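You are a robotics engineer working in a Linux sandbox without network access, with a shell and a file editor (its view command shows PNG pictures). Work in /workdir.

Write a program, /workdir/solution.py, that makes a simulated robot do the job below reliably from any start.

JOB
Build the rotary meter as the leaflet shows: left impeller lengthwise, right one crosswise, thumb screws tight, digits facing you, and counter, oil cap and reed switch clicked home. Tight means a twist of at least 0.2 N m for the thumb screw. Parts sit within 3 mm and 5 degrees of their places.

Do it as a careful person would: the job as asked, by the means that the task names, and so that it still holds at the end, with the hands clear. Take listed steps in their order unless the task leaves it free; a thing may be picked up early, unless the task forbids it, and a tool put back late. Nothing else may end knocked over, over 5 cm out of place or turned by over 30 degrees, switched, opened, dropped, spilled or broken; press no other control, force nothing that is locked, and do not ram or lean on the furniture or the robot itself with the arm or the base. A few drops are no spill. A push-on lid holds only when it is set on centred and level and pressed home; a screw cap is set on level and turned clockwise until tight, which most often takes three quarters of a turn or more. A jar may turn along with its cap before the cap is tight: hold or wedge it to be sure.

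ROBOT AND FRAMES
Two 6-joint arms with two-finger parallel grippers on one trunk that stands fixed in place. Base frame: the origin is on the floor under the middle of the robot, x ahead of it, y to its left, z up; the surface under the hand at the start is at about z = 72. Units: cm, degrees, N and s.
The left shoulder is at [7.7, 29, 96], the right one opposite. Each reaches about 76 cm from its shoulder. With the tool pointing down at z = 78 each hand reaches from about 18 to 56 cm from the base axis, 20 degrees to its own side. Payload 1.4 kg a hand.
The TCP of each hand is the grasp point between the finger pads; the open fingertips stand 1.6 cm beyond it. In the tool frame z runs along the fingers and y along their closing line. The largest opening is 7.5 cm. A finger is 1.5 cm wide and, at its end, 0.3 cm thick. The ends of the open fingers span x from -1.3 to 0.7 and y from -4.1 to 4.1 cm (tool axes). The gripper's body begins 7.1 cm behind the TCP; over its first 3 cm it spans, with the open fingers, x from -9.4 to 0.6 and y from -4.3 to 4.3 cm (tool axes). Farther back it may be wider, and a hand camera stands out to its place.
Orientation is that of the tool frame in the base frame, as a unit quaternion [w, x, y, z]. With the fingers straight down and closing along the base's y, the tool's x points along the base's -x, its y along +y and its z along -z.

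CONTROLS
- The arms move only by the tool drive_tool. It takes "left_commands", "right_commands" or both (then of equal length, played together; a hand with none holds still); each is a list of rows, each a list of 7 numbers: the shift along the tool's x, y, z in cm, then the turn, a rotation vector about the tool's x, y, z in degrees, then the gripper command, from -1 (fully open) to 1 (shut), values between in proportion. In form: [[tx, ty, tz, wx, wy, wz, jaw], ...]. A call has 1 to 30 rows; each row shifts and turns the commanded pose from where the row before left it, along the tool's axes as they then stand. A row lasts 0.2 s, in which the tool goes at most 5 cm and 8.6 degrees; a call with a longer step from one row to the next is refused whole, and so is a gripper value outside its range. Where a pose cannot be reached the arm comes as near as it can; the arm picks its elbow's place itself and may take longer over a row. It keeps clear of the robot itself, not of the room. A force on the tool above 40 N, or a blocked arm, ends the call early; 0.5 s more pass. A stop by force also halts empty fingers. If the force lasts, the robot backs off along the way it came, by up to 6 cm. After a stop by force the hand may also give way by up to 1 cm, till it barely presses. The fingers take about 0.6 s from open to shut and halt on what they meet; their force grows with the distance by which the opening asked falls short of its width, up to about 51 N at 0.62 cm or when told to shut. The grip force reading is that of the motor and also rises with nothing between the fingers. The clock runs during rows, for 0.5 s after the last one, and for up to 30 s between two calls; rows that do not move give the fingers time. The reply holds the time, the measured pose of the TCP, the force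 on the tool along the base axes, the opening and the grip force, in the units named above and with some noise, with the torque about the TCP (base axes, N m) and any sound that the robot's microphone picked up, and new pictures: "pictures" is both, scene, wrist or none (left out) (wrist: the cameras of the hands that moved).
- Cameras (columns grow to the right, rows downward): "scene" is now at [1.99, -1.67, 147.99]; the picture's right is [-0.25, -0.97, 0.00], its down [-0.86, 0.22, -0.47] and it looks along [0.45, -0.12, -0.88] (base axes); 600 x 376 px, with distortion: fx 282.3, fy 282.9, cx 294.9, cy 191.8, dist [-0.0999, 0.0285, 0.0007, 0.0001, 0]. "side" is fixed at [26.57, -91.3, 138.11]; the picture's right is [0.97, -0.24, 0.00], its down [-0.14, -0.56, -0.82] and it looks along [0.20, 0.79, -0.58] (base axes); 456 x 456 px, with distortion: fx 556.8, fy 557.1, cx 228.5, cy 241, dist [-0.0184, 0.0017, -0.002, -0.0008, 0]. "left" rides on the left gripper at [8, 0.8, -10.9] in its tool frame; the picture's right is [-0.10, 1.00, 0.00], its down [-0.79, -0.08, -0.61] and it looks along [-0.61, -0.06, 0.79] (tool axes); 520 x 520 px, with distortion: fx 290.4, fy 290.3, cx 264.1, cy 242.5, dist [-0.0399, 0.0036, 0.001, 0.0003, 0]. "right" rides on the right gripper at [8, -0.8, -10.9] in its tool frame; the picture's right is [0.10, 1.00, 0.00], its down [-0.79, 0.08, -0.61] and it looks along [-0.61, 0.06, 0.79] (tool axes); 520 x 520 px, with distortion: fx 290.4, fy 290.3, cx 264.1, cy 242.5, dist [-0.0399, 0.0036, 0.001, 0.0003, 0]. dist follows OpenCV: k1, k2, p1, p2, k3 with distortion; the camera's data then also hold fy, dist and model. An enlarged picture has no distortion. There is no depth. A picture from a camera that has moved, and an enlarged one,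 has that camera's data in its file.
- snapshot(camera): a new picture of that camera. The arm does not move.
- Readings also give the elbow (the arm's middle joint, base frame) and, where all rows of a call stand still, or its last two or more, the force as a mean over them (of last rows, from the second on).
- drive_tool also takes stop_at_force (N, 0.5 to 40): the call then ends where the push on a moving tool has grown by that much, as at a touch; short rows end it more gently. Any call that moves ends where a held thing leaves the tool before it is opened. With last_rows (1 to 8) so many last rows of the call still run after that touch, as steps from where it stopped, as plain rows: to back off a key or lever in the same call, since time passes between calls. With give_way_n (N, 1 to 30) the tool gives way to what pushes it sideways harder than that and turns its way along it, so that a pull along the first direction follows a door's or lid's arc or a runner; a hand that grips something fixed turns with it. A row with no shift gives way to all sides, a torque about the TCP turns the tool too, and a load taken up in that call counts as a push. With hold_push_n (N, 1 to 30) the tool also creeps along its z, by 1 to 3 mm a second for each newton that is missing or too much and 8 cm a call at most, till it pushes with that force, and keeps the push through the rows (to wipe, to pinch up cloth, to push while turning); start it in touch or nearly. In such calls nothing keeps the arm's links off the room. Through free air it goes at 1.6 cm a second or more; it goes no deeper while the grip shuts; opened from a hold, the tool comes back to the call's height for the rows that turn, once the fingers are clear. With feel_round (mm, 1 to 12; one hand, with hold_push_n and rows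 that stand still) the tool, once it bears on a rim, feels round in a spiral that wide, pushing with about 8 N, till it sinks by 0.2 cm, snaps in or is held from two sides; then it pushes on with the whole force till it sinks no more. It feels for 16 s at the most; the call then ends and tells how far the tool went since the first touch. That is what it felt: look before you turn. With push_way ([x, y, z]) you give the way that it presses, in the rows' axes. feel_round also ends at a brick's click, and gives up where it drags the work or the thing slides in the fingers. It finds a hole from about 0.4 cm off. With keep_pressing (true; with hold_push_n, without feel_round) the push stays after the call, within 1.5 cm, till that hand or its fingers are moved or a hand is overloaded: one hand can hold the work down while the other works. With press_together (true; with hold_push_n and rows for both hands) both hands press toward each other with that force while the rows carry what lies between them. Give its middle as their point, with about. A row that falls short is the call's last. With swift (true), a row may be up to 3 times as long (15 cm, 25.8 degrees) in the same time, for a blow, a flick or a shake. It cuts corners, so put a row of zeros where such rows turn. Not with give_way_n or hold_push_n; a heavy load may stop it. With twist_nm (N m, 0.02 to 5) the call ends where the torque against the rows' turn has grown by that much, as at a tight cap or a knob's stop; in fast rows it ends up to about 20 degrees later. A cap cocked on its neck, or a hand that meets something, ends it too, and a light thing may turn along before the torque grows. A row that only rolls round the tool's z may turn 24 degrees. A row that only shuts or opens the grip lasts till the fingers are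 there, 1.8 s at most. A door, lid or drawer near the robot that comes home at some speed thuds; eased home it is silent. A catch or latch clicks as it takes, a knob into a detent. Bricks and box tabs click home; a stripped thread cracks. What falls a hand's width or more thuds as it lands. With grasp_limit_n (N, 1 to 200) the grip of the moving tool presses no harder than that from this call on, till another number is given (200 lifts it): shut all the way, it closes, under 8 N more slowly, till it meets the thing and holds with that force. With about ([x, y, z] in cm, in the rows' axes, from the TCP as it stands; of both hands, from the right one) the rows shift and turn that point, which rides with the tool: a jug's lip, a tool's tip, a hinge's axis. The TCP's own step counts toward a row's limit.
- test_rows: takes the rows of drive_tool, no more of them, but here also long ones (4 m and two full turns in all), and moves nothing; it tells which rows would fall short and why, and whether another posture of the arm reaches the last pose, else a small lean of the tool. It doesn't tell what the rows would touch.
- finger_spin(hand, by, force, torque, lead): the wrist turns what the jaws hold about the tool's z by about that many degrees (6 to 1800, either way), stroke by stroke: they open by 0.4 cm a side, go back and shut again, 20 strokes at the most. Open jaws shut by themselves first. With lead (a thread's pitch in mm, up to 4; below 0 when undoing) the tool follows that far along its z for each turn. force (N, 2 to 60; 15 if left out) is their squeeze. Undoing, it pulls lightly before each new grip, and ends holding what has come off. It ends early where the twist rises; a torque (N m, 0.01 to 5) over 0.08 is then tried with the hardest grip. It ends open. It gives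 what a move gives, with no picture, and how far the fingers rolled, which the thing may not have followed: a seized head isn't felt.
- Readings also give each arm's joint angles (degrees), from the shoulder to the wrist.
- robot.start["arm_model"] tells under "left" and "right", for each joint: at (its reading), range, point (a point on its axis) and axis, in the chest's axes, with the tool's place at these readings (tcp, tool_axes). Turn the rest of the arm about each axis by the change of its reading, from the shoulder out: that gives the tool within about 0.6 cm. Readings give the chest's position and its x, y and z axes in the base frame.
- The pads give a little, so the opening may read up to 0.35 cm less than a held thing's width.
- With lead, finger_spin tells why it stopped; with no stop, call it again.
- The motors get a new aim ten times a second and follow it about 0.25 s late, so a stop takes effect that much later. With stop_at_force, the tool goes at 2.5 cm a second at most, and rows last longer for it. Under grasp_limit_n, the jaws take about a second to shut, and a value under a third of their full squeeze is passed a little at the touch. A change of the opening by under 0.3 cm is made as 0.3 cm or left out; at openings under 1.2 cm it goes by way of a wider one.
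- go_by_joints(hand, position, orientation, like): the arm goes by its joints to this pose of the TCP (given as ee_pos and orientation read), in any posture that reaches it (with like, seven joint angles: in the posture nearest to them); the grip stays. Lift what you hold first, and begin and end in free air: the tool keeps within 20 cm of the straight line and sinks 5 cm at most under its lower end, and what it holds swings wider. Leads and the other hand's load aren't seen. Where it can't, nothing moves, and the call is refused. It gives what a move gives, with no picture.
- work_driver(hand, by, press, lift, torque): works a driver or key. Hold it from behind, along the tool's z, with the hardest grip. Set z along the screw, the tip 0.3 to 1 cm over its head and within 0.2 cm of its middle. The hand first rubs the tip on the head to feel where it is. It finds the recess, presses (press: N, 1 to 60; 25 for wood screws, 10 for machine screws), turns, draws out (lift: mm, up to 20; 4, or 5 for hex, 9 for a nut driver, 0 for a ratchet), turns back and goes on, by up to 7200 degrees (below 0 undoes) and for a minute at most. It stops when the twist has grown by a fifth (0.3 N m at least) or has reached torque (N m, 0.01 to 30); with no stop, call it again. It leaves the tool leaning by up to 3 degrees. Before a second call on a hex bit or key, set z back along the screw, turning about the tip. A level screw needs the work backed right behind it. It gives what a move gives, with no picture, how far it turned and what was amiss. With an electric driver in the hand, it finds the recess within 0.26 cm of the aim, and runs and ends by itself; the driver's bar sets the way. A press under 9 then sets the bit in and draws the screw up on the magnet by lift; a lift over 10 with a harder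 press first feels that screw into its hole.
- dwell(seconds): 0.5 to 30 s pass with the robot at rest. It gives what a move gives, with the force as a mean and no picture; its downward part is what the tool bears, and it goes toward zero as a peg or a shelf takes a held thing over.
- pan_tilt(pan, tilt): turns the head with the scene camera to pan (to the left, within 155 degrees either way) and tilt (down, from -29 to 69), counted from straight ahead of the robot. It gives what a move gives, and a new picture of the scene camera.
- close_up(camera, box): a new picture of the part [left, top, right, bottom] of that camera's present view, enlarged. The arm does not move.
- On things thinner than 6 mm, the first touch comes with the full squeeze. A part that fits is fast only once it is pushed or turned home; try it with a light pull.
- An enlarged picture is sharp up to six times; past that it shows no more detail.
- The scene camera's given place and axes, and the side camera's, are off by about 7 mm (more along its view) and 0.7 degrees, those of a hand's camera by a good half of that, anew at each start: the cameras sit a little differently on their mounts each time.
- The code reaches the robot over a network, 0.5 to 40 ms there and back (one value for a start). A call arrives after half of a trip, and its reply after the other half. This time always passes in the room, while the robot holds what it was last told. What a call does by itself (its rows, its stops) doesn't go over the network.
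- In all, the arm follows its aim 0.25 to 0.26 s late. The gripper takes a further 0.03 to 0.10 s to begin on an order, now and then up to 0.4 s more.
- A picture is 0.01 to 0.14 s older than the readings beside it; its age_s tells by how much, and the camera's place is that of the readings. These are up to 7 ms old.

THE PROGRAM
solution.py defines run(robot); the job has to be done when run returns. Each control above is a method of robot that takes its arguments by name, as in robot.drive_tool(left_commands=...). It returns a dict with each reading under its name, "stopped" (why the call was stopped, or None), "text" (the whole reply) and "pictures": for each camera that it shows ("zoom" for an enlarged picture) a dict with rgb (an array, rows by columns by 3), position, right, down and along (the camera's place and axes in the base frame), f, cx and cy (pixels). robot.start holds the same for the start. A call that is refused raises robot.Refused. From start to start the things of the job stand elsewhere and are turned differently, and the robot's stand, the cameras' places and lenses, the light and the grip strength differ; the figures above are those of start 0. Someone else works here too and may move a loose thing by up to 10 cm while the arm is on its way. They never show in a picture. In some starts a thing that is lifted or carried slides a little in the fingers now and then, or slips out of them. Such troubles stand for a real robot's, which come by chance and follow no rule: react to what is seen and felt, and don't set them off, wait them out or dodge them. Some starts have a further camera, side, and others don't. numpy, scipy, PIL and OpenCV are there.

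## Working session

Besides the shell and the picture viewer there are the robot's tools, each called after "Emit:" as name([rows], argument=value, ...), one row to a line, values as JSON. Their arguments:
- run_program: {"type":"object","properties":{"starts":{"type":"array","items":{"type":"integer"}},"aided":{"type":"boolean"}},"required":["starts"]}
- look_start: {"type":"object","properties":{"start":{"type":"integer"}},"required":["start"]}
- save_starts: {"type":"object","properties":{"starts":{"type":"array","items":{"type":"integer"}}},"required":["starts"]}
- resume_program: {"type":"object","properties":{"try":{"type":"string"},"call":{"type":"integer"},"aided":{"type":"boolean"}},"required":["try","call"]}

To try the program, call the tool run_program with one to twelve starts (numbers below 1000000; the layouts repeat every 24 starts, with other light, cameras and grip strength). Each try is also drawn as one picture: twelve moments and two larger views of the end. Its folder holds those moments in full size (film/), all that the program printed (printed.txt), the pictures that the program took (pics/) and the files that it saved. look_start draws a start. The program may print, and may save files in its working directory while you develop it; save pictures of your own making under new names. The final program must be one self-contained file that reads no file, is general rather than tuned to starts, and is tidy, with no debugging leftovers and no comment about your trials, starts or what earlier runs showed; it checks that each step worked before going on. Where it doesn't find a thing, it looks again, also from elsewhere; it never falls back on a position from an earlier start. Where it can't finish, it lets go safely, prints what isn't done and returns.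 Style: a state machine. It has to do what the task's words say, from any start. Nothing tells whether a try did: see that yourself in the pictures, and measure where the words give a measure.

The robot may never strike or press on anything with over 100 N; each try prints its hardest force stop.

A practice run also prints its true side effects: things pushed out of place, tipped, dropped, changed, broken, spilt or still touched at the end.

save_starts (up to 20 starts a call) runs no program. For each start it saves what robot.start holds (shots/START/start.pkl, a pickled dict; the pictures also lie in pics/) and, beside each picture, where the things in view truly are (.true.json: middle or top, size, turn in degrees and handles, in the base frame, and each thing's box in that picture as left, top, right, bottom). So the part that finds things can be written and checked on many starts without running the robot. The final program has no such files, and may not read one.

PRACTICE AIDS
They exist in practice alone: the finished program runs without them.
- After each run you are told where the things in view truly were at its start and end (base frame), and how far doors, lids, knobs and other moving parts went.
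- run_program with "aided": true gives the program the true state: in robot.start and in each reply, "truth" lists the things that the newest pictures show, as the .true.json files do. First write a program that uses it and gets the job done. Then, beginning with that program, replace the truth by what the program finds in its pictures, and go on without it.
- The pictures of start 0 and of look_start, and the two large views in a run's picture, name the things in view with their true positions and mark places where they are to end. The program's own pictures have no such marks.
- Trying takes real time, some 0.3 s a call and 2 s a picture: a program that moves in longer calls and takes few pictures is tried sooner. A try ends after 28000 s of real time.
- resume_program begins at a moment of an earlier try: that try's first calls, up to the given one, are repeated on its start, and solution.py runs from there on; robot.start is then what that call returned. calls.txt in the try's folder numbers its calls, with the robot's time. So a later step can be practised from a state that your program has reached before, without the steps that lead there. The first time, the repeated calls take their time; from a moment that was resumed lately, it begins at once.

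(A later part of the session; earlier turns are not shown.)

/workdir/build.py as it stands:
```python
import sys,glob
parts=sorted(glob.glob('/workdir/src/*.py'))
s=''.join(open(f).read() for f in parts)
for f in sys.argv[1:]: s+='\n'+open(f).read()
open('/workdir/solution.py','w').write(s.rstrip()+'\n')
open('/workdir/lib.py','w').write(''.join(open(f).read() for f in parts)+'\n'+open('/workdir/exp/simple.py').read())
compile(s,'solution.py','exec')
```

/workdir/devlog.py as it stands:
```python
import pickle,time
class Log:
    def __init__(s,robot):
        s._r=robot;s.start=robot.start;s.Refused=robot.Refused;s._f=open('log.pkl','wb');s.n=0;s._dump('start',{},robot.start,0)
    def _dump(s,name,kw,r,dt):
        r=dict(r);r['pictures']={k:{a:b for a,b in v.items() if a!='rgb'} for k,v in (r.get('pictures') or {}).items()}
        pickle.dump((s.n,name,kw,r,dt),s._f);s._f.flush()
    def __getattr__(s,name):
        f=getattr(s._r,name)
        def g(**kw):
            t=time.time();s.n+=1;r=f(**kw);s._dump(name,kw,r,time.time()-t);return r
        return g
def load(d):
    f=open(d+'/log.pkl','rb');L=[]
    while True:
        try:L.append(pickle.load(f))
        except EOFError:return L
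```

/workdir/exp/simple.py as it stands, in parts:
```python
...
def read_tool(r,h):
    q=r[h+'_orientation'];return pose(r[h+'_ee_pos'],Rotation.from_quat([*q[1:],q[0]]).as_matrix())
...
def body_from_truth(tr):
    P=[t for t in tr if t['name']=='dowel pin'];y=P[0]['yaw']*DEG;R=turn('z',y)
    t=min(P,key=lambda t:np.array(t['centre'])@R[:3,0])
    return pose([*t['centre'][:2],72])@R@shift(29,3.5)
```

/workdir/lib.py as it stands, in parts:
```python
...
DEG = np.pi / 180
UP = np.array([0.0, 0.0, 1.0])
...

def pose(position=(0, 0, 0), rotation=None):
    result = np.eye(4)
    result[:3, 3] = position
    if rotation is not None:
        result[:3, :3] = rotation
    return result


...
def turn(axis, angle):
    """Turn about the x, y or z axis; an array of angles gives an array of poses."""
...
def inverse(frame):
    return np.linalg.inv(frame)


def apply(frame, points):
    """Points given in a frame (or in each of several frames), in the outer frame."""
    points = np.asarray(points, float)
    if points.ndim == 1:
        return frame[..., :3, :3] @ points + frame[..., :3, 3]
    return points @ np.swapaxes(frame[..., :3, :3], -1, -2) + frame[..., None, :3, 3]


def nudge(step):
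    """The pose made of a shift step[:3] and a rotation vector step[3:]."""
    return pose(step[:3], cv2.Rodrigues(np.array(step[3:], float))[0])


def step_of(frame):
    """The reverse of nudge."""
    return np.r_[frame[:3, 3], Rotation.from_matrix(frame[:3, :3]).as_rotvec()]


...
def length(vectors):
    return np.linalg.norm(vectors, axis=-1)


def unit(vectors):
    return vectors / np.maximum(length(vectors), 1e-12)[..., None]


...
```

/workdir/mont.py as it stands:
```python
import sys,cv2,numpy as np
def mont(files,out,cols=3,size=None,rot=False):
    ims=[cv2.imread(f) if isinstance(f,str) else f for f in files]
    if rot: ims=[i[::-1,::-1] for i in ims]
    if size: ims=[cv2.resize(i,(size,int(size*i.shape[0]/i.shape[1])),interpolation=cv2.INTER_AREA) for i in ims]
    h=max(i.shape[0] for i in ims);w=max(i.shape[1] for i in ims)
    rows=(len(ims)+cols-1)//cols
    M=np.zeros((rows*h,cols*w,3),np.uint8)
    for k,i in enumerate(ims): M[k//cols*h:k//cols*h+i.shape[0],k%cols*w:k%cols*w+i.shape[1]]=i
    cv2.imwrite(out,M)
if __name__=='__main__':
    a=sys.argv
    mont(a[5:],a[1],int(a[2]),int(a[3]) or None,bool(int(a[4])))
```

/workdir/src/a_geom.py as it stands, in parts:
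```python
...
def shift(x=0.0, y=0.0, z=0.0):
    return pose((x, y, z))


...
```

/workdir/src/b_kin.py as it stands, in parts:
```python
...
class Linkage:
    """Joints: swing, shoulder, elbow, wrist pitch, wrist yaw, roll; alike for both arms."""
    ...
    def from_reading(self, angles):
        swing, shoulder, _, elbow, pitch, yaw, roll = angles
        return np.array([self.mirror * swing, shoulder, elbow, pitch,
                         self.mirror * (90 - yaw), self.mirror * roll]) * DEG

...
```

View /tmp/m.png

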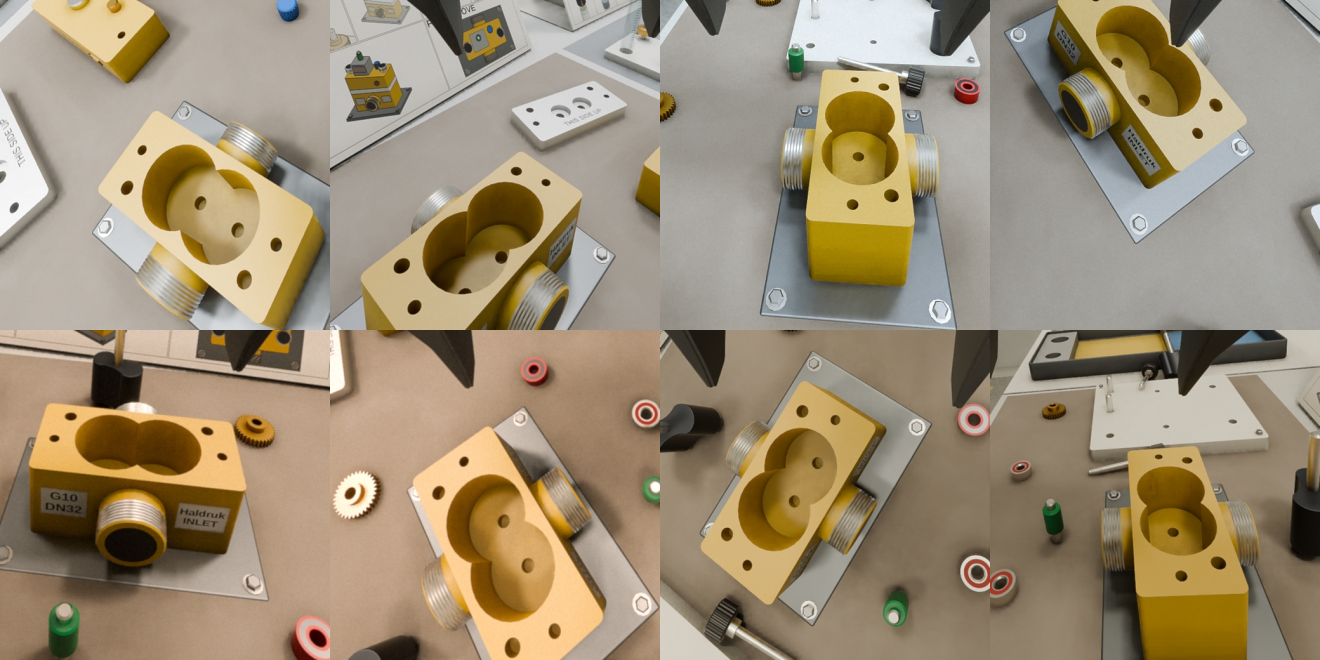

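View /tmp/m2.png

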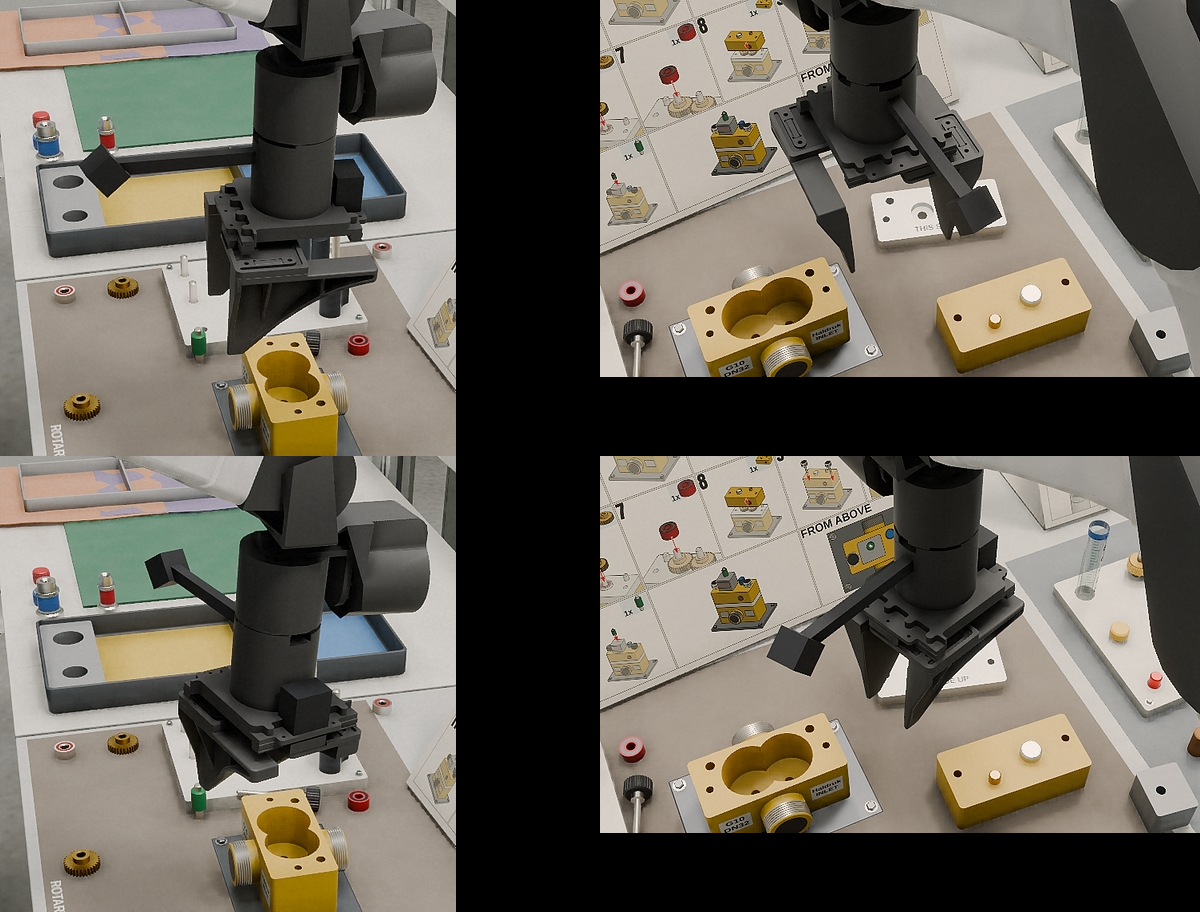

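```bash
cd /workdir; cat > src/c_shape.py <<'E'
# ---------------------------------------------------------------------------
# Shapes: edges to match in pictures, convex solids that hide things, skin points to keep clear of
# ---------------------------------------------------------------------------

def arc(radius, x=0.0, y=0.0, start=0.0, end=360.0, count=36):
    angles = np.linspace(start, end, count, endpoint=abs(end - start) < 360) * DEG
    return np.c_[x + radius * np.cos(angles), y + radius * np.sin(angles)]


def oblong(size_x, size_y, radius=0.01, x=0.0, y=0.0):
    """A rectangle with rounded corners, anticlockwise."""
    corners = ((1, 1), (-1, 1), (-1, -1), (1, -1))
    return np.vstack([arc(radius, x + i * (size_x / 2 - radius), y + j * (size_y / 2 - radius),
                          90 * k, 90 * k + 90, 6) for k, (i, j) in enumerate(corners)])


def at_height(outline, z):
    return np.c_[outline, np.full(len(outline), float(z))]


def along(line, spacing, closed=True):
    """Evenly spaced points of a polyline, and its direction at each."""
    line = np.vstack([line, line[:1]]) if closed else np.asarray(line, float)
    legs = np.diff(line, axis=0)
    run = np.r_[0, np.cumsum(length(legs))]
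    count = max(16 if closed else 1, round(run[-1] / spacing))
    marks = (np.arange(count) + 0.5) * run[-1] / count
    leg = np.searchsorted(run, marks) - 1
    return line[leg] + unit(legs[leg]) * (marks - run[leg])[:, None], unit(legs[leg])


class Shape:
    def __init__(self, spacing=0.2):
        self.spacing = spacing
        self.edges = np.zeros((0, 4, 3))    # point, direction, normals of the two faces that meet there
        self.sharp = np.zeros(0, bool)      # the other edges show only where they are the outline
        self.solids = []                    # the bounding planes of each convex piece
        self.corners = np.zeros((0, 3))
        self.skin = np.zeros((0, 3))

    def _add_edges(self, points, directions, first, second, sharp=True):
        rows = np.stack(np.broadcast_arrays(points, directions, first, second), 1)
        self.edges = np.vstack([self.edges, rows])
        self.sharp = np.r_[self.sharp, np.full(len(rows), sharp)]

    def solid(self, corners):
        hull = ConvexHull(corners)
        self.solids.append(np.unique(hull.equations.round(4), axis=0))
        self.corners = np.vstack([self.corners, hull.points[hull.vertices]])
        return self

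    def block(self, outline, bottom, top, frame=np.eye(4)):
        """A convex prism that takes up room but has no edges to match."""
        rim = along(outline, 2 * self.spacing)[0]
        levels = np.linspace(bottom, top, 2 + int((top - bottom) / (4 * self.spacing)))
        middle = rim.mean(0)
        rings = 1 + int(length(rim - middle).min() / (4 * self.spacing))
        lid = [at_height(middle + (rim[::2] - middle) * k / rings, top) for k in range(1, rings)]
        self.skin = np.vstack([self.skin, apply(frame, np.vstack([at_height(rim, z) for z in levels] + lid))])
        return self.solid(apply(frame, np.vstack([at_height(outline[::2], z) for z in (bottom, top)])))

    def wall(self, outline, bottom, top, frame=np.eye(4), rims=(True, True)):
        """The edges of a prism: its lower and upper rim and the lines along its side."""
        def outward(directions):
            return np.cross(directions, UP) @ frame[:3, :3].T

        for z, facing, wanted in zip((bottom, top), (-1, 1), rims):
            if wanted:
                points, directions = along(at_height(outline, z), self.spacing)
                self._add_edges(apply(frame, points), directions @ frame[:3, :3].T,
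                                outward(directions), facing * frame[:3, 2])
        sides = outward(unit(at_height(np.roll(outline, -1, 0) - outline, 0)))
        heights = along([[bottom], [top]], self.spacing, closed=False)[0][:, 0]
        for z in heights:
            self._add_edges(apply(frame, at_height(outline, z)), frame[:3, 2],
                            sides, np.roll(sides, 1, 0), sharp=False)
        return self

    def prism(self, outline, bottom, top, frame=np.eye(4), rims=(True, True)):
        return self.block(outline, bottom, top, frame).wall(outline, bottom, top, frame, rims)

    def mark(self, outline, z, frame=np.eye(4), facing=1):
        """A closed line on a flat face: the rim of a hole, or a change of colour."""
        points, directions = along(apply(frame, at_height(outline, z)), self.spacing)
        self._add_edges(points, directions, facing * frame[:3, 2], facing * frame[:3, 2])
        return self

    def line(self, points, facing):
        self._add_edges(*along(points, self.spacing, closed=False), facing, facing)
        return self

    def facing_edges(self, eye):
        """Points and directions of the edges that are turned towards an eye."""
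        first, second = np.einsum("nkj,nj->kn", self.edges[:, 2:], unit(eye - self.edges[:, 0])) > 0
        shown = np.where(self.sharp, first | second, first != second)
        return self.edges[shown, 0], self.edges[shown, 1]

    def hides(self, eye, points, grown):
        """Which points lie in or behind this shape, grown by a margin, as seen from an eye."""
        hidden = np.zeros(len(points), bool)
        for planes in self.solids:
            outside = planes[:, :3] @ eye + planes[:, 3] - grown
            slope = (points - eye) @ planes[:, :3].T
            cut = -outside / np.where(abs(slope) < 1e-9, 1e-9, slope)
            enters = np.where(slope <= -1e-9, cut, 0).max(1, initial=0)
            leaves = np.where(slope > -1e-9, cut, 1).min(1, initial=1)
            hidden |= enters < leaves
        return hidden

    def visible_edges(self, eye):
        points, directions = self.facing_edges(eye)
        shown = ~self.hides(eye, points, -0.03)
        return points[shown], directions[shown]


E
cat > src/e_picture.py <<'E'
# ---------------------------------------------------------------------------
# Pictures, and fitting the edges of a shape to them
# ---------------------------------------------------------------------------

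def stated_camera(data):
    axes = np.array([data["right"], data["down"], data["along"]]).T
    return pose(data["position"], Rotation.from_matrix(axes).as_matrix())


class Picture:
    """An enlarged, and so undistorted, picture. Points are given in the camera's frame."""

    DIRECTIONS = 12

    def __init__(self, data):
        self.rgb = np.asarray(data["rgb"], np.float32)
        self.f = data["f"]
        self.centre = np.array([data["cx"], data["cy"]])
        self.size = np.array(self.rgb.shape[1::-1])
        self.stated = stated_camera(data)
        self.tone = np.log(self.rgb + 30)
        self._smooth, self._maps = {}, {}

    def project(self, points):
        return self.centre + self.f * points[..., :2] / np.maximum(points[..., 2:], 0.1)

    def rays(self, pixels):
        return unit(np.concatenate([(pixels - self.centre) / self.f, np.ones_like(pixels[..., :1])], -1))

    def holds(self, pixels, border=2):
        return ((pixels >= border) & (pixels <= self.size - 1 - border)).all(-1)

    def outline(self, frame, points, directions):
        """Pixels of edge points of a shape at a frame, and the edges' normals in the picture."""
        pixels = self.project(apply(frame, points))
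        tangent = unit(self.project(apply(frame, points + 0.01 * directions)) - pixels)
        return pixels, tangent[..., ::-1] * [1, -1]

    def smooth(self, grain):
        if grain not in self._smooth:
            self._smooth[grain] = cv2.GaussianBlur(self.tone, (0, 0), 0.7 * grain)
        return self._smooth[grain]

    @staticmethod
    def _contrast(change):
        """The size of a change of tone, in which a change of colour counts extra."""
        light = change.mean(-1)
        return np.sqrt(light ** 2 + 3 * ((change - light[..., None]) ** 2).mean(-1))

    def edge_maps(self, grain):
        """For each direction of the normal, how much every grain-th pixel looks like such an edge."""
        if grain not in self._maps:
            tone = self.smooth(grain)[::grain, ::grain]
            across, down = (cv2.Sobel(tone, cv2.CV_32F, *order, scale=1 / 8) for order in ((1, 0), (0, 1)))
            angles = np.arange(self.DIRECTIONS, dtype=np.float32) * np.float32(np.pi / self.DIRECTIONS)
            maps = np.array([self._contrast(np.cos(a) * across + np.sin(a) * down) for a in angles])
            peak = maps.max(0) + 1e-6
            nearby = cv2.dilate(peak, np.ones((3, 3), np.uint8))
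            self._maps[grain] = (maps / peak) ** 6 * peak / (nearby + 0.025)
        return self._maps[grain]

    def direction_bins(self, normals):
        angles = np.arctan2(normals[..., 1], normals[..., 0])
        return np.round(angles * self.DIRECTIONS / np.pi).astype(int) % self.DIRECTIONS

    def best_shifts(self, pixels, normals, reach, grain, count):
        """The shifts of an outline, within reach pixels, that put it best onto edges."""
        span = int(reach / grain) + 1
        maps = np.pad(self.edge_maps(grain), ((0, 0), (span, span + 1), (span, span + 1)), constant_values=0.15)
        total = np.zeros((2 * span + 1, 2 * span + 1), np.float32)
        for (u, v), k in zip(np.round(pixels / grain).astype(int), self.direction_bins(normals)):
            total += maps[k, v:v + 2 * span + 1, u:u + 2 * span + 1]
        rows, columns = np.nonzero((total == cv2.dilate(total, np.ones((5, 5), np.uint8)))
                                   & (total > 0.7 * total.max()))
        order = np.argsort(-total[rows, columns])[:count]
        return (np.c_[columns, rows][order] - span) * float(grain)

    def nearest_edges(self, pixels, normals, spread):
        """Along each normal, the way in pixels to the likeliest edge, and how clear it is (0 to 1)."""
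        grain = 1 if spread < 4 else 2 if spread < 10 else 4
        steps = np.arange(-int(2.5 * spread / grain) - 3, int(2.5 * spread / grain) + 4) * grain
        tone = 0
        for aside in (-1.5, 0, 1.5):
            base = pixels + aside * grain * normals[:, ::-1] * [1, -1]
            grid = (base[:, None] + steps[:, None] * normals[:, None]).astype(np.float32)
            tone = tone + cv2.remap(self.smooth(grain), grid, None, cv2.INTER_LINEAR,
                                    borderMode=cv2.BORDER_REPLICATE) / 3
        slope = self._contrast(tone[:, 2:] - tone[:, :-2]) / 2
        before, middle, after = slope[:, :-2], slope[:, 1:-1], slope[:, 2:]
        places = steps[2:-2] + grain * np.clip(
            0.5 * (after - before) / np.maximum(2 * middle - before - after, 1e-6), -0.5, 0.5)
        clear = np.where((middle >= before) & (middle > after), middle ** 2 / (middle ** 2 + 0.015 ** 2), 0)
        best = (clear * middle ** 0.3 * np.exp(-0.5 * (places / spread) ** 2)).argmax(1)
        rows = np.arange(len(pixels))
        return places[rows, best], clear[rows, best]

    def sensitivity(self, frame, points, normals):
        """Pixels along each normal per nudge of the shape in its own frame."""
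        seen = apply(frame, points)
        pull = np.c_[normals, -(normals * seen[:, :2]).sum(1) / seen[:, 2]] * self.f / seen[:, 2:]
        pull = pull @ frame[:3, :3]
        return np.c_[pull, np.cross(points, pull)]


class Fit:
    """The pose of a shape in a camera's frame, from an expected pose and its covariance.

    screens lists the (shape, frame) pairs that may hide it. match is the share of its visible
    edges that the picture bears out, and information what the picture tells about the pose.
    """

    FEWEST_POINTS = 14

    def __init__(self, picture, shape, expected, covariance, screens=(), spins=(0,)):
        self.picture, self.shape, self.expected, self.screens = picture, shape, expected, screens
        self.stiffness = np.linalg.inv(covariance + 1e-8 * np.eye(6))
        self.frame, self.match, self.count, self.information = expected, 0.0, 0, np.zeros((6, 6))
        self.merit = -np.inf
        self.scale = picture.f / max(length(apply(expected, shape.corners.mean(0))), 1)
        for spin in spins:
            for frame, spread in self._first_guesses(expected @ turn("z", spin), covariance):
                self._refine(frame, spread)

    @property
    def surprise(self):
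        """How many standard deviations the pose lies from the expected one."""
        return self._surprise(self.frame)

    def _surprise(self, frame):
        step = step_of(inverse(self.expected) @ frame)
        return np.sqrt(step @ self.stiffness @ step)

    def _edges(self, frame):
        points, directions = self.shape.visible_edges(inverse(frame)[:3, 3])
        shown = self.picture.holds(self.picture.project(apply(frame, points)))
        for shape, place in self.screens:
            local = inverse(place)
            shown[shown] = ~shape.hides(local[:3, 3], apply(local @ frame, points[shown]), 0.04)
        return points[shown], directions[shown]

    def _first_guesses(self, frame, covariance):
        """Poses to refine, found by sliding the outline over the picture, with their doubt in pixels."""
        picture = self.picture
        points, directions = self._edges(frame)
        if len(points) < self.FEWEST_POINTS:
            return
        self.count = max(self.count, len(points))
        pixels, normals = picture.outline(frame, points, directions)
        slide = np.array([picture.sensitivity(frame, points, np.tile(axis, (len(points), 1))).mean(0)
                          for axis in np.eye(2)])
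        sliding = slide @ covariance @ slide.T + 0.01 * np.eye(2)
        gain = covariance @ slide.T @ np.linalg.inv(sliding)
        rows = picture.sensitivity(frame, points, normals)
        bending = np.sqrt(np.einsum("ni,ij,nj->n", rows, covariance - gain @ slide @ covariance, rows).mean())
        reach = min(3.5 * np.sqrt(np.linalg.eigvalsh(sliding)[-1]) + 3, 260)
        grain = int(np.clip(min(0.7 * bending, np.ptp(pixels, axis=0).max() / 30), 1 + (reach > 80), 8))
        for move in picture.best_shifts(pixels, normals, reach, grain, 4):
            yield frame @ nudge(gain @ move), np.clip(bending, 1.5 * grain, 3 * grain)

    def _refine(self, frame, spread):
        picture = self.picture
        finest = max(0.8, 0.012 * self.scale)
        for k, doubt in enumerate(np.r_[np.geomspace(max(spread, finest), finest, 8), finest, finest]):
            if k % 3 == 0:
                points, directions = self._edges(frame)
                if len(points) < self.FEWEST_POINTS:
                    return
            pixels, normals = picture.outline(frame, points, directions)
            misses, clear = picture.nearest_edges(pixels, normals, 1.3 * doubt)
            rows = picture.sensitivity(frame, points, normals)
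            strayed = step_of(inverse(self.expected) @ frame)
            step = np.zeros(6)
            for _ in range(3):
                weights = clear / (1 + ((misses - rows @ step) / doubt) ** 2) ** 2 / doubt ** 2
                information = rows.T @ (weights[:, None] * rows)
                step = np.linalg.solve(information + self.stiffness,
                                       rows.T @ (weights * misses) - self.stiffness @ strayed)
            frame = frame @ nudge(step)
        support = (clear * np.exp(-0.5 * ((misses - rows @ step) / finest) ** 2)).sum()
        match = support / max(len(points), 0.7 * self.count)
        merit = match - 0.004 * self._surprise(frame) ** 2
        if merit > self.merit:
            self.frame, self.match, self.merit = frame, match, merit
            self.information = information * min(1, 100 / len(points))


E
cat > dev.py <<'E'
import sys;sys.path.insert(0,'/workdir')
from lib import *
import json,glob,pickle,time
from devlog import load
from mont import mont
np.set_printoptions(precision=2,suppress=True,linewidth=200)
def pic(path):
    d=json.load(open(path[:-4]+'.json'));d['rgb']=cv2.imread(path)[...,::-1]
    if 'dist' in d:
        K=np.array([[d['f'],0,d['cx']],[0,d['fy'],d['cy']],[0,0,1]]);K2=K.copy();K2[1,1]=d['f']
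        d['rgb']=cv2.undistort(d['rgb'],K,np.array(d['dist']),None,K2)
    p=Picture(d);p.path=path;return p
def zooms(d):
    L=[l for l in load(d) if l[1]=='close_up'];F=sorted(glob.glob(d+'/pics/*zoom.png'),key=lambda f:int(f.split('/')[-1].split('_')[0]))
    return list(zip(L,F))
def draw(p,items,up=1,im=None,screens=False):
    if im is None: im=cv2.resize(p.rgb[...,::-1].astype(np.uint8),None,fx=up,fy=up,interpolation=cv2.INTER_CUBIC)
    for k,(sh,T) in enumerate(items):
        P,D=sh.visible_edges(inverse(T)[:3,3])
        if screens:
            for s2,T2 in items:
                if T2 is not T and len(P): P=P[~s2.hides(inverse(T2)[:3,3],apply(inverse(T2)@T,P),0.0)]
        for u,v in (p.project(apply(T,P))+.5)*up-.5:
            if abs(u)+abs(v)<1e4: cv2.circle(im,(int(u*16),int(v*16)),14,[(255,0,255),(0,255,0),(0,0,255),(255,255,0)][k%4],-1,cv2.LINE_AA,4)
    return im
def rectify(p,T,z,x0,x1,y0,y1,s=60):
    X,Y=np.meshgrid(np.arange(x0,x1,1/s),np.arange(y1,y0,-1/s))
    g=p.project(apply(T,np.stack([X,Y,X*0+z],-1).reshape(-1,3))).reshape(*X.shape,2).astype(np.float32)
    im=cv2.remap(p.rgb[...,::-1].astype(np.uint8),g,None,cv2.INTER_CUBIC)
    for x in range(int(np.ceil(x0)),int(x1)+1):
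        for y in range(int(np.ceil(y0)),int(y1)+1):
            c=(int(round((x-x0)*s)),int(round((y1-y)*s)));cv2.drawMarker(im,c,(0,0,255) if x%5==0 and y%5==0 else (255,120,0),cv2.MARKER_CROSS,11 if x==0 and y==0 else 4)
    return im
def cov(*s): s=np.array(s,float);s[3:]*=DEG;return np.diag(s**2)
def fit_geometry(make,params,free,views,iters=6,spreads=(4,3,2,1.5,1.2,1.2),prior=None,fix_pose=False):
    """views: list of [picture, frame, screens]; numeric shape derivatives via nearest edge points"""
    from scipy.spatial import cKDTree
    for it in range(iters):
        sh=make(**params);alts=[make(**{**params,k:params[k]+0.01}) for k in free];n=len(free)
        H=np.eye(n)*4;g=np.zeros(n);store=[];sp=spreads[min(it,len(spreads)-1)];res=[]
        for v in views:
            p,T=v[:2];eye=inverse(T)[:3,3];P,D=sh.visible_edges(eye);ok=p.holds(p.project(apply(T,P)))
            for s2,T2 in v[2]: ok&=~s2.hides(inverse(T2)[:3,3],apply(inverse(T2)@T,P),0.1)
            P,D=P[ok],D[ok];px_,nr=p.outline(T,P,D);m,c=p.nearest_edges(px_,nr,sp*1.3);J=p.sensitivity(T,P,nr);G=np.zeros((len(P),n))
            for k,a in enumerate(alts):
                if len(a.edges)==len(sh.edges): A=a.edges[cKDTree(sh.edges[:,0]).query(P)[1],0]
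                else:
                    A,DA=a.facing_edges(eye);i=cKDTree(np.c_[A,DA*.3]).query(np.c_[P,D*.3])[1];t=unit(D+DA[i]);A=A[i]-t*((A[i]-P)*t).sum(1)[:,None]
                G[:,k]=(np.clip((A-P)/0.01,-2,2)*J[:,:3]).sum(1)
            w=c/(1+(m/sp)**2)**2;Hp=J.T@(w[:,None]*J)+np.eye(6)*1e-1;gp=J.T@(w*m)
            if len(v)>3: Hp=Hp+v[4];gp=gp-v[4]@step_of(inverse(v[3])@T)
            if fix_pose: Hp=Hp+1e12*np.eye(6)
            X=G.T@(w[:,None]*J);Hi=np.linalg.inv(Hp)
            H+=G.T@(w[:,None]*G)-X@Hi@X.T;g+=G.T@(w*m)-X@Hi@gp;store.append((Hi,gp,X));res.append((c*np.exp(-.5*m**2)).mean())
        d=np.linalg.solve(H,g)
        for k,x in zip(free,d):params[k]+=x
        for v,(Hi,gp,X) in zip(views,store): v[1]=v[1]@nudge(Hi@(gp-X.T@d))
    sd=np.sqrt(np.diag(np.linalg.inv(H)))
    print('match %.2f'%np.mean(res),', '.join('%s=%.3f'%(k,params[k])+('?' if s>0.02 else '') for k,s in zip(free,sd)))
    return params
E
python3 build.py; cat > /tmp/a.py <<'E'
from dev import *
p=pic('runs/007_start0/pics/007_zoom.png');B=pose((45,-13,72))@turn('z',-90*DEG);T=inverse(p.stated)@B
q=pic('runs/007_start0/pics/009_zoom.png');H=inverse(q.stated)@pose((52.8,-30.2,72))@turn('z',-105*DEG)
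C=inverse(q.stated)@pose((38.9,-30.9,72))@turn('z',86*DEG)
mont([rectify(p,T,5.6,-9,9,-5,5,40),rectify(p,T,0.5,-9,9,-7,7,40),rectify(q,H,1.4,-9,9,-5,5,40),rectify(q,C,4.2,-9,9,-5,5,40)],'/tmp/m.png',2)
E
export PYTHONPATH=/workdir; python3 /tmp/a.py
```

```text
Traceback (most recent call last):
  File "/tmp/a.py", line 1, in <module>
    from dev import *
  File "/workdir/dev.py", line 2, in <module>
    from lib import *
  File "/workdir/lib.py", line 3, in <module>
    import cv2
ModuleNotFoundError: No module named 'cv2'
```

View /tmp/m.png

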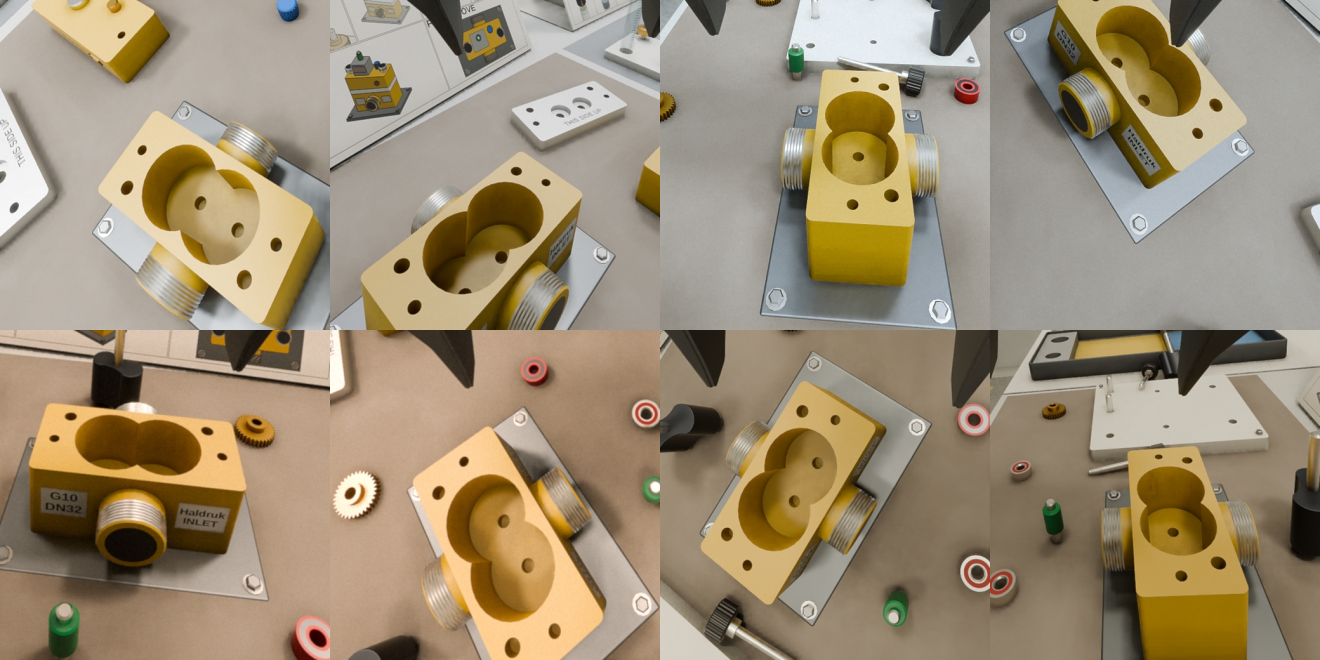

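```bash
cd /workdir; echo $PYTHONPATH; cat > py <<'E'
#!/bin/bash
cd /workdir; rm -f /tmp/m.png; OMP_NUM_THREADS=1 OPENBLAS_NUM_THREADS=1 PYTHONPATH=$PYTHONPATH:/workdir exec python3 "$@"
E
chmod +x py; ./py /tmp/a.py
```

```text
(no output)
```

View /tmp/m.png

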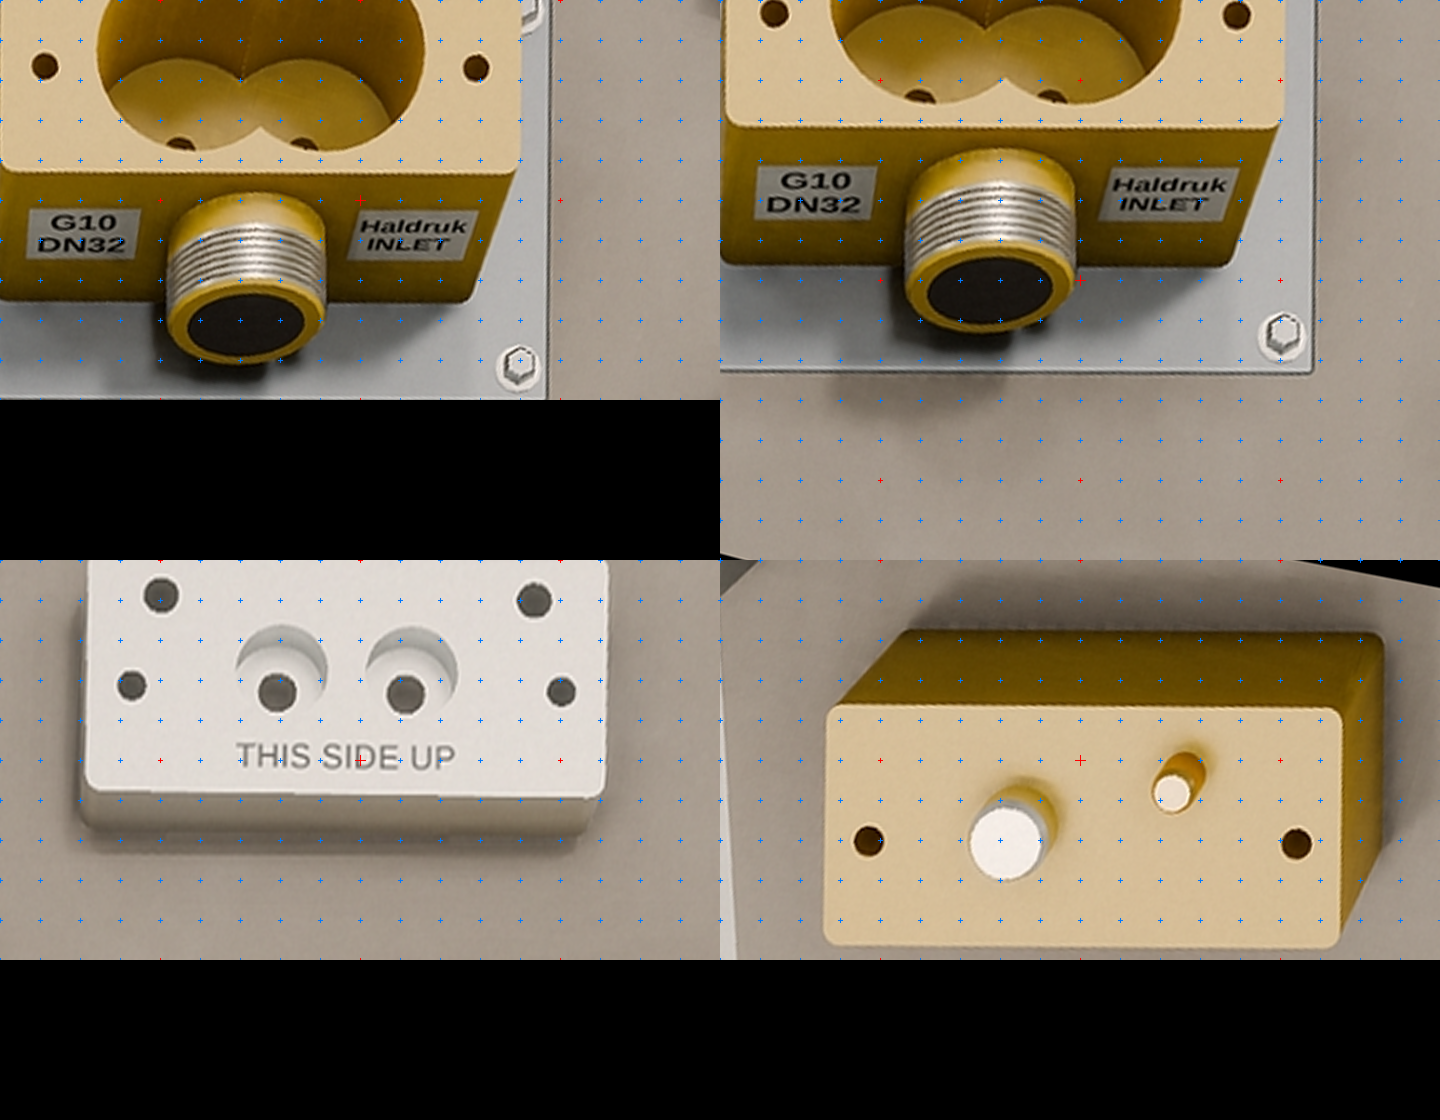

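```bash
cd /workdir; cat > geo.py <<'E'
from dev import *
FRONT=turn('x',90*DEG)   # local z -> -y, local y -> z
def body(H=6.0,W=5.9,yc=0.35,r=0.4,R=2.4,a=1.6,sx=5.3,sr=0.33,dx=4.6,dy=2.25,dr=0.42,pz=0.5,pl=16,pw=10,py=0.35,bx=7.1,by=4.1,br=0.55,pr=1.5,ph=3.2,pyf=4.6,pR=1.9,lx=4.2,lw=2.7,lh=2.0,lz=3.2):
    s=Shape(0.25)
    s.prism(oblong(12.8,W,r,0,yc),pz,H).prism(oblong(pl,pw,0.01,0,py),0,pz,rims=(False,True))
    t=np.degrees(np.arccos(a/R))
    s.mark(np.vstack([arc(R,a,0,t-180,180-t,60)[:-1],arc(R,-a,0,t,360-t,60)[:-1]]),H)
    for k in(-1,1):
        s.mark(arc(sr,k*sx),H).mark(arc(dr,k*dx,dy),H).mark(oblong(lw,lh,0.01,k*lx,lz),W/2-yc,FRONT)
        for j in(-1,1): s.mark(arc(br,k*bx,py+j*by),pz+0.05)
    s.block(arc(pR,0,ph),-pyf-2*yc,pyf,FRONT).mark(arc(pr,0,ph),pyf,FRONT).wall(arc(pR,0,ph),-pyf-2*yc,pyf,FRONT,(False,False))
    return s
import inspect
def defaults(f): return {k:v.default for k,v in inspect.signature(f).parameters.items()}
E
cat > /tmp/a.py <<'E'
from geo import *
P=defaults(body);sh=body()
p=pic('runs/007_start0/pics/007_zoom.png');B=pose((46,-11,72))@turn('z',-90*DEG)
t=time.time();f=Fit(p,sh,inverse(p.stated)@B,cov(2,2,1,1,1,1));print(f.match,step_of(inverse(B)@p.stated@f.frame),time.time()-t)
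ims=[draw(p,[(sh,f.frame)])];V=[]
for l,fn in zooms('runs/008_start0')[:44]:
    p=pic(fn);f=Fit(p,sh,inverse(p.stated)@B,cov(1.2,1.2,1.2,3,3,3));print('%.2f'%f.match,end=' ')
    V.append([p,f.frame,[],f.match])
V.sort(key=lambda v:-v[3])
ims+=[draw(v[0],[(sh,v[1])]) for v in V[:20:4]]
mont(ims,'/tmp/m.png',3,450)
pickle.dump([(v[0].path,v[1]) for v in V],open('/tmp/v.pkl','wb'))
E
./py /tmp/a.py
```

```text
0.4276019554037409 [-0.62  0.94  1.82  0.   -0.01 -0.01] 0.06086397171020508
0.34 0.46 0.41 0.49 0.41 0.49 0.40 0.38 0.53 0.53 0.45 0.44 0.35 0.37 0.37 0.44 0.38 0.43 0.42 0.35 0.43 0.41 0.33 0.41 0.44 0.43 0.46 0.36 0.38 0.50 0.39 0.44 0.39 0.41 0.31 0.48 0.37 0.43 0.43 0.38 0.33 0.45 0.41 0.43 
```

View /tmp/m.png

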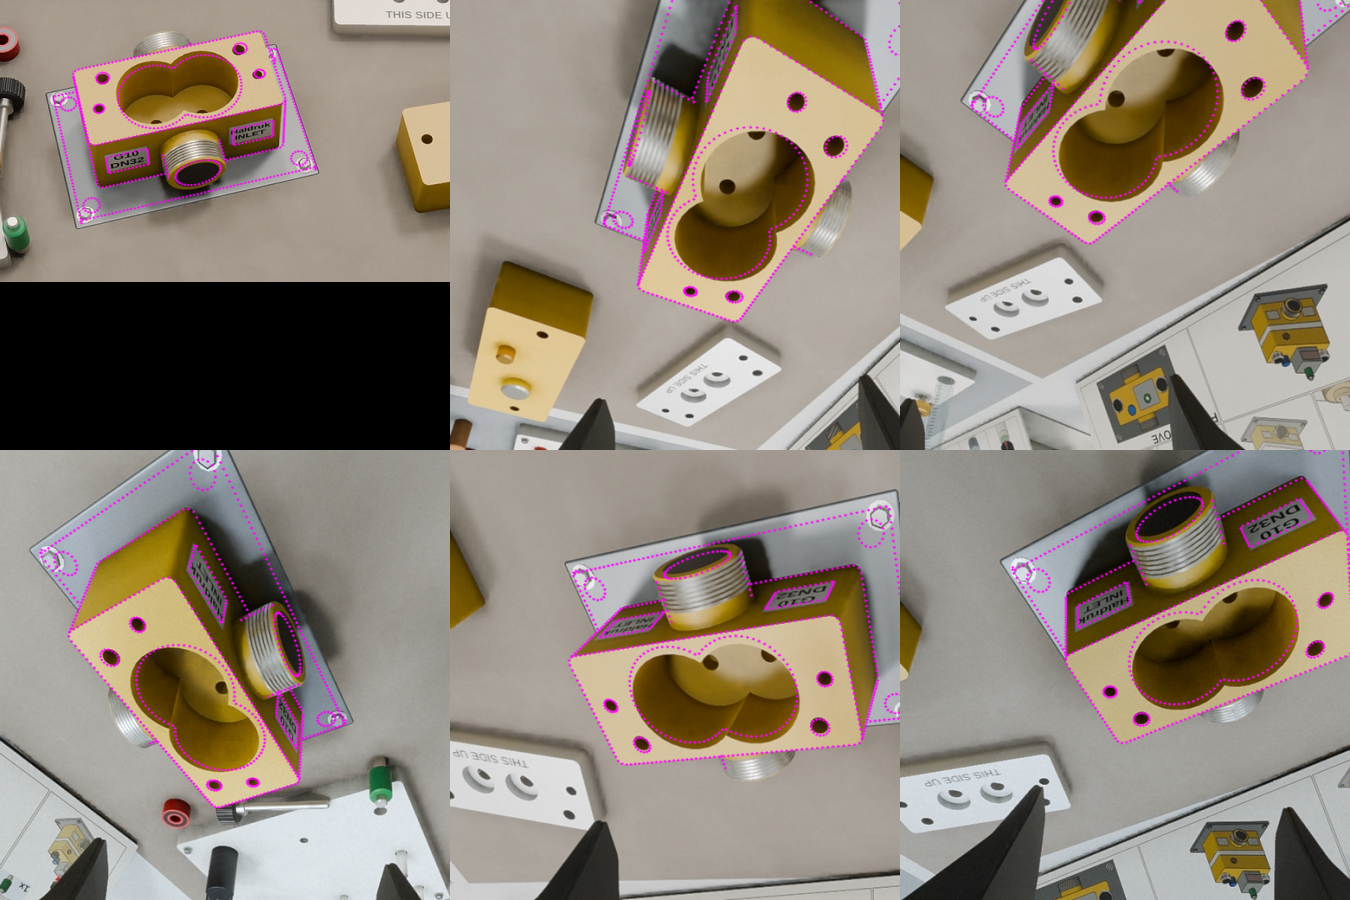

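```bash
cd /workdir; sed -i 's/yc=0.35,r=0.4/yc=0.0,sy=-0.35,r=0.4/; s/dy=2.25/dy=1.9/; s/pl=16,pw=10,py=0.35,bx=7.1,by=4.1/pl=16.8,pw=11,py=0.0,bx=7.6,by=4.7/; s/pyf=4.6/pyf=5.0/; s/arc(sr,k\*sx)/arc(sr,k*sx,sy)/' geo.py; cat > /tmp/a.py <<'E'
from geo import *
P=defaults(body);B=pose((46.5,-10.5,72))@turn('z',-90*DEG)
pics=[pic(fn) for l,fn in zooms('runs/008_start0')[:44]]
for rep,sp in enumerate([(12,8,6,4,3,2),(4,3,2,1.5,1.2,1.2)]):
    sh=body(**P);V=[]
    for p in pics:
        f=Fit(p,sh,inverse(p.stated)@B,cov(1.2,1.2,1.2,3,3,3));V.append([p,f.frame,[]])
    fit_geometry(body,P,[k for k in P if k not in('yc','pz')],V,spreads=sp)
pickle.dump(P,open('/tmp/body.pkl','wb'));sh=body(**P)
D={}
for d in('008_start0','008_start5','008_start12'):
    L=load('runs/'+d);B=body_from_truth(L[0][3]['truth'])@shift(-2.5,1.5);D[d]=[]
    for l,fn in zooms('runs/'+d)[:44]:
        p=pic(fn);f=Fit(p,sh,inverse(p.stated)@B,cov(1.2,1.2,1.2,3,3,3));print('%.0f'%(f.match*100),end=' ')
        h=l[2]['camera'];r=L[l[0]-1][3];k=Linkage(L[0][3],h)
        D[d].append(dict(h=h,q=k.from_reading(r[h+'_joint angles']),tool=read_tool(r,h),stated=p.stated,M=f.frame,match=f.match,B=B,base=k.base))
pickle.dump(D,open('cal.pkl','wb'));print(l[3].keys())
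E
./py /tmp/a.py
```

```text
match 0.87 H=6.300, W=5.921, sy=-0.391, r=0.485, R=2.404, a=1.599, sx=5.294, sr=0.300, dx=4.594, dy=1.802, dr=0.387, pl=16.688, pw=10.890, py=-0.035, bx=7.742, by=4.763, br=0.574, pr=1.483, ph=3.523, pyf=5.174, pR=2.018, lx=4.203, lw=2.952, lh=2.326, lz=3.657
match 0.88 H=6.308, W=5.918, sy=-0.390, r=0.482, R=2.404, a=1.599, sx=5.293, sr=0.300, dx=4.593, dy=1.802, dr=0.387, pl=16.689, pw=10.876, py=-0.042, bx=7.776, by=4.786, br=0.581, pr=1.482, ph=3.534, pyf=5.174, pR=2.020, lx=4.206, lw=2.967, lh=2.329, lz=3.660
81 86 87 85 84 89 86 85 80 84 86 88 86 80 81 84 85 86 89 87 86 79 85 84 83 74 74 76 90 87 86 88 88 87 86 85 87 89 86 91 88 83 86 85 85 89 82 88 86 87 87 90 83 85 88 80 81 90 81 89 85 86 84 83 82 83 78 83 87 83 80 88 86 81 85 86 84 83 87 87 83 87 82 83 81 72 79 87 72 77 75 84 83 80 81 84 85 81 79 83 83 79 86 80 78 82 81 83 82 79 82 82 89 79 81 83 82 85 81 80 79 81 77 83 80 85 81 82 83 83 82 80 dict_keys(['stopped', 'text', '2.11 times; it has an f, cx and cy of its own', 'truth', 'pictures'])
```

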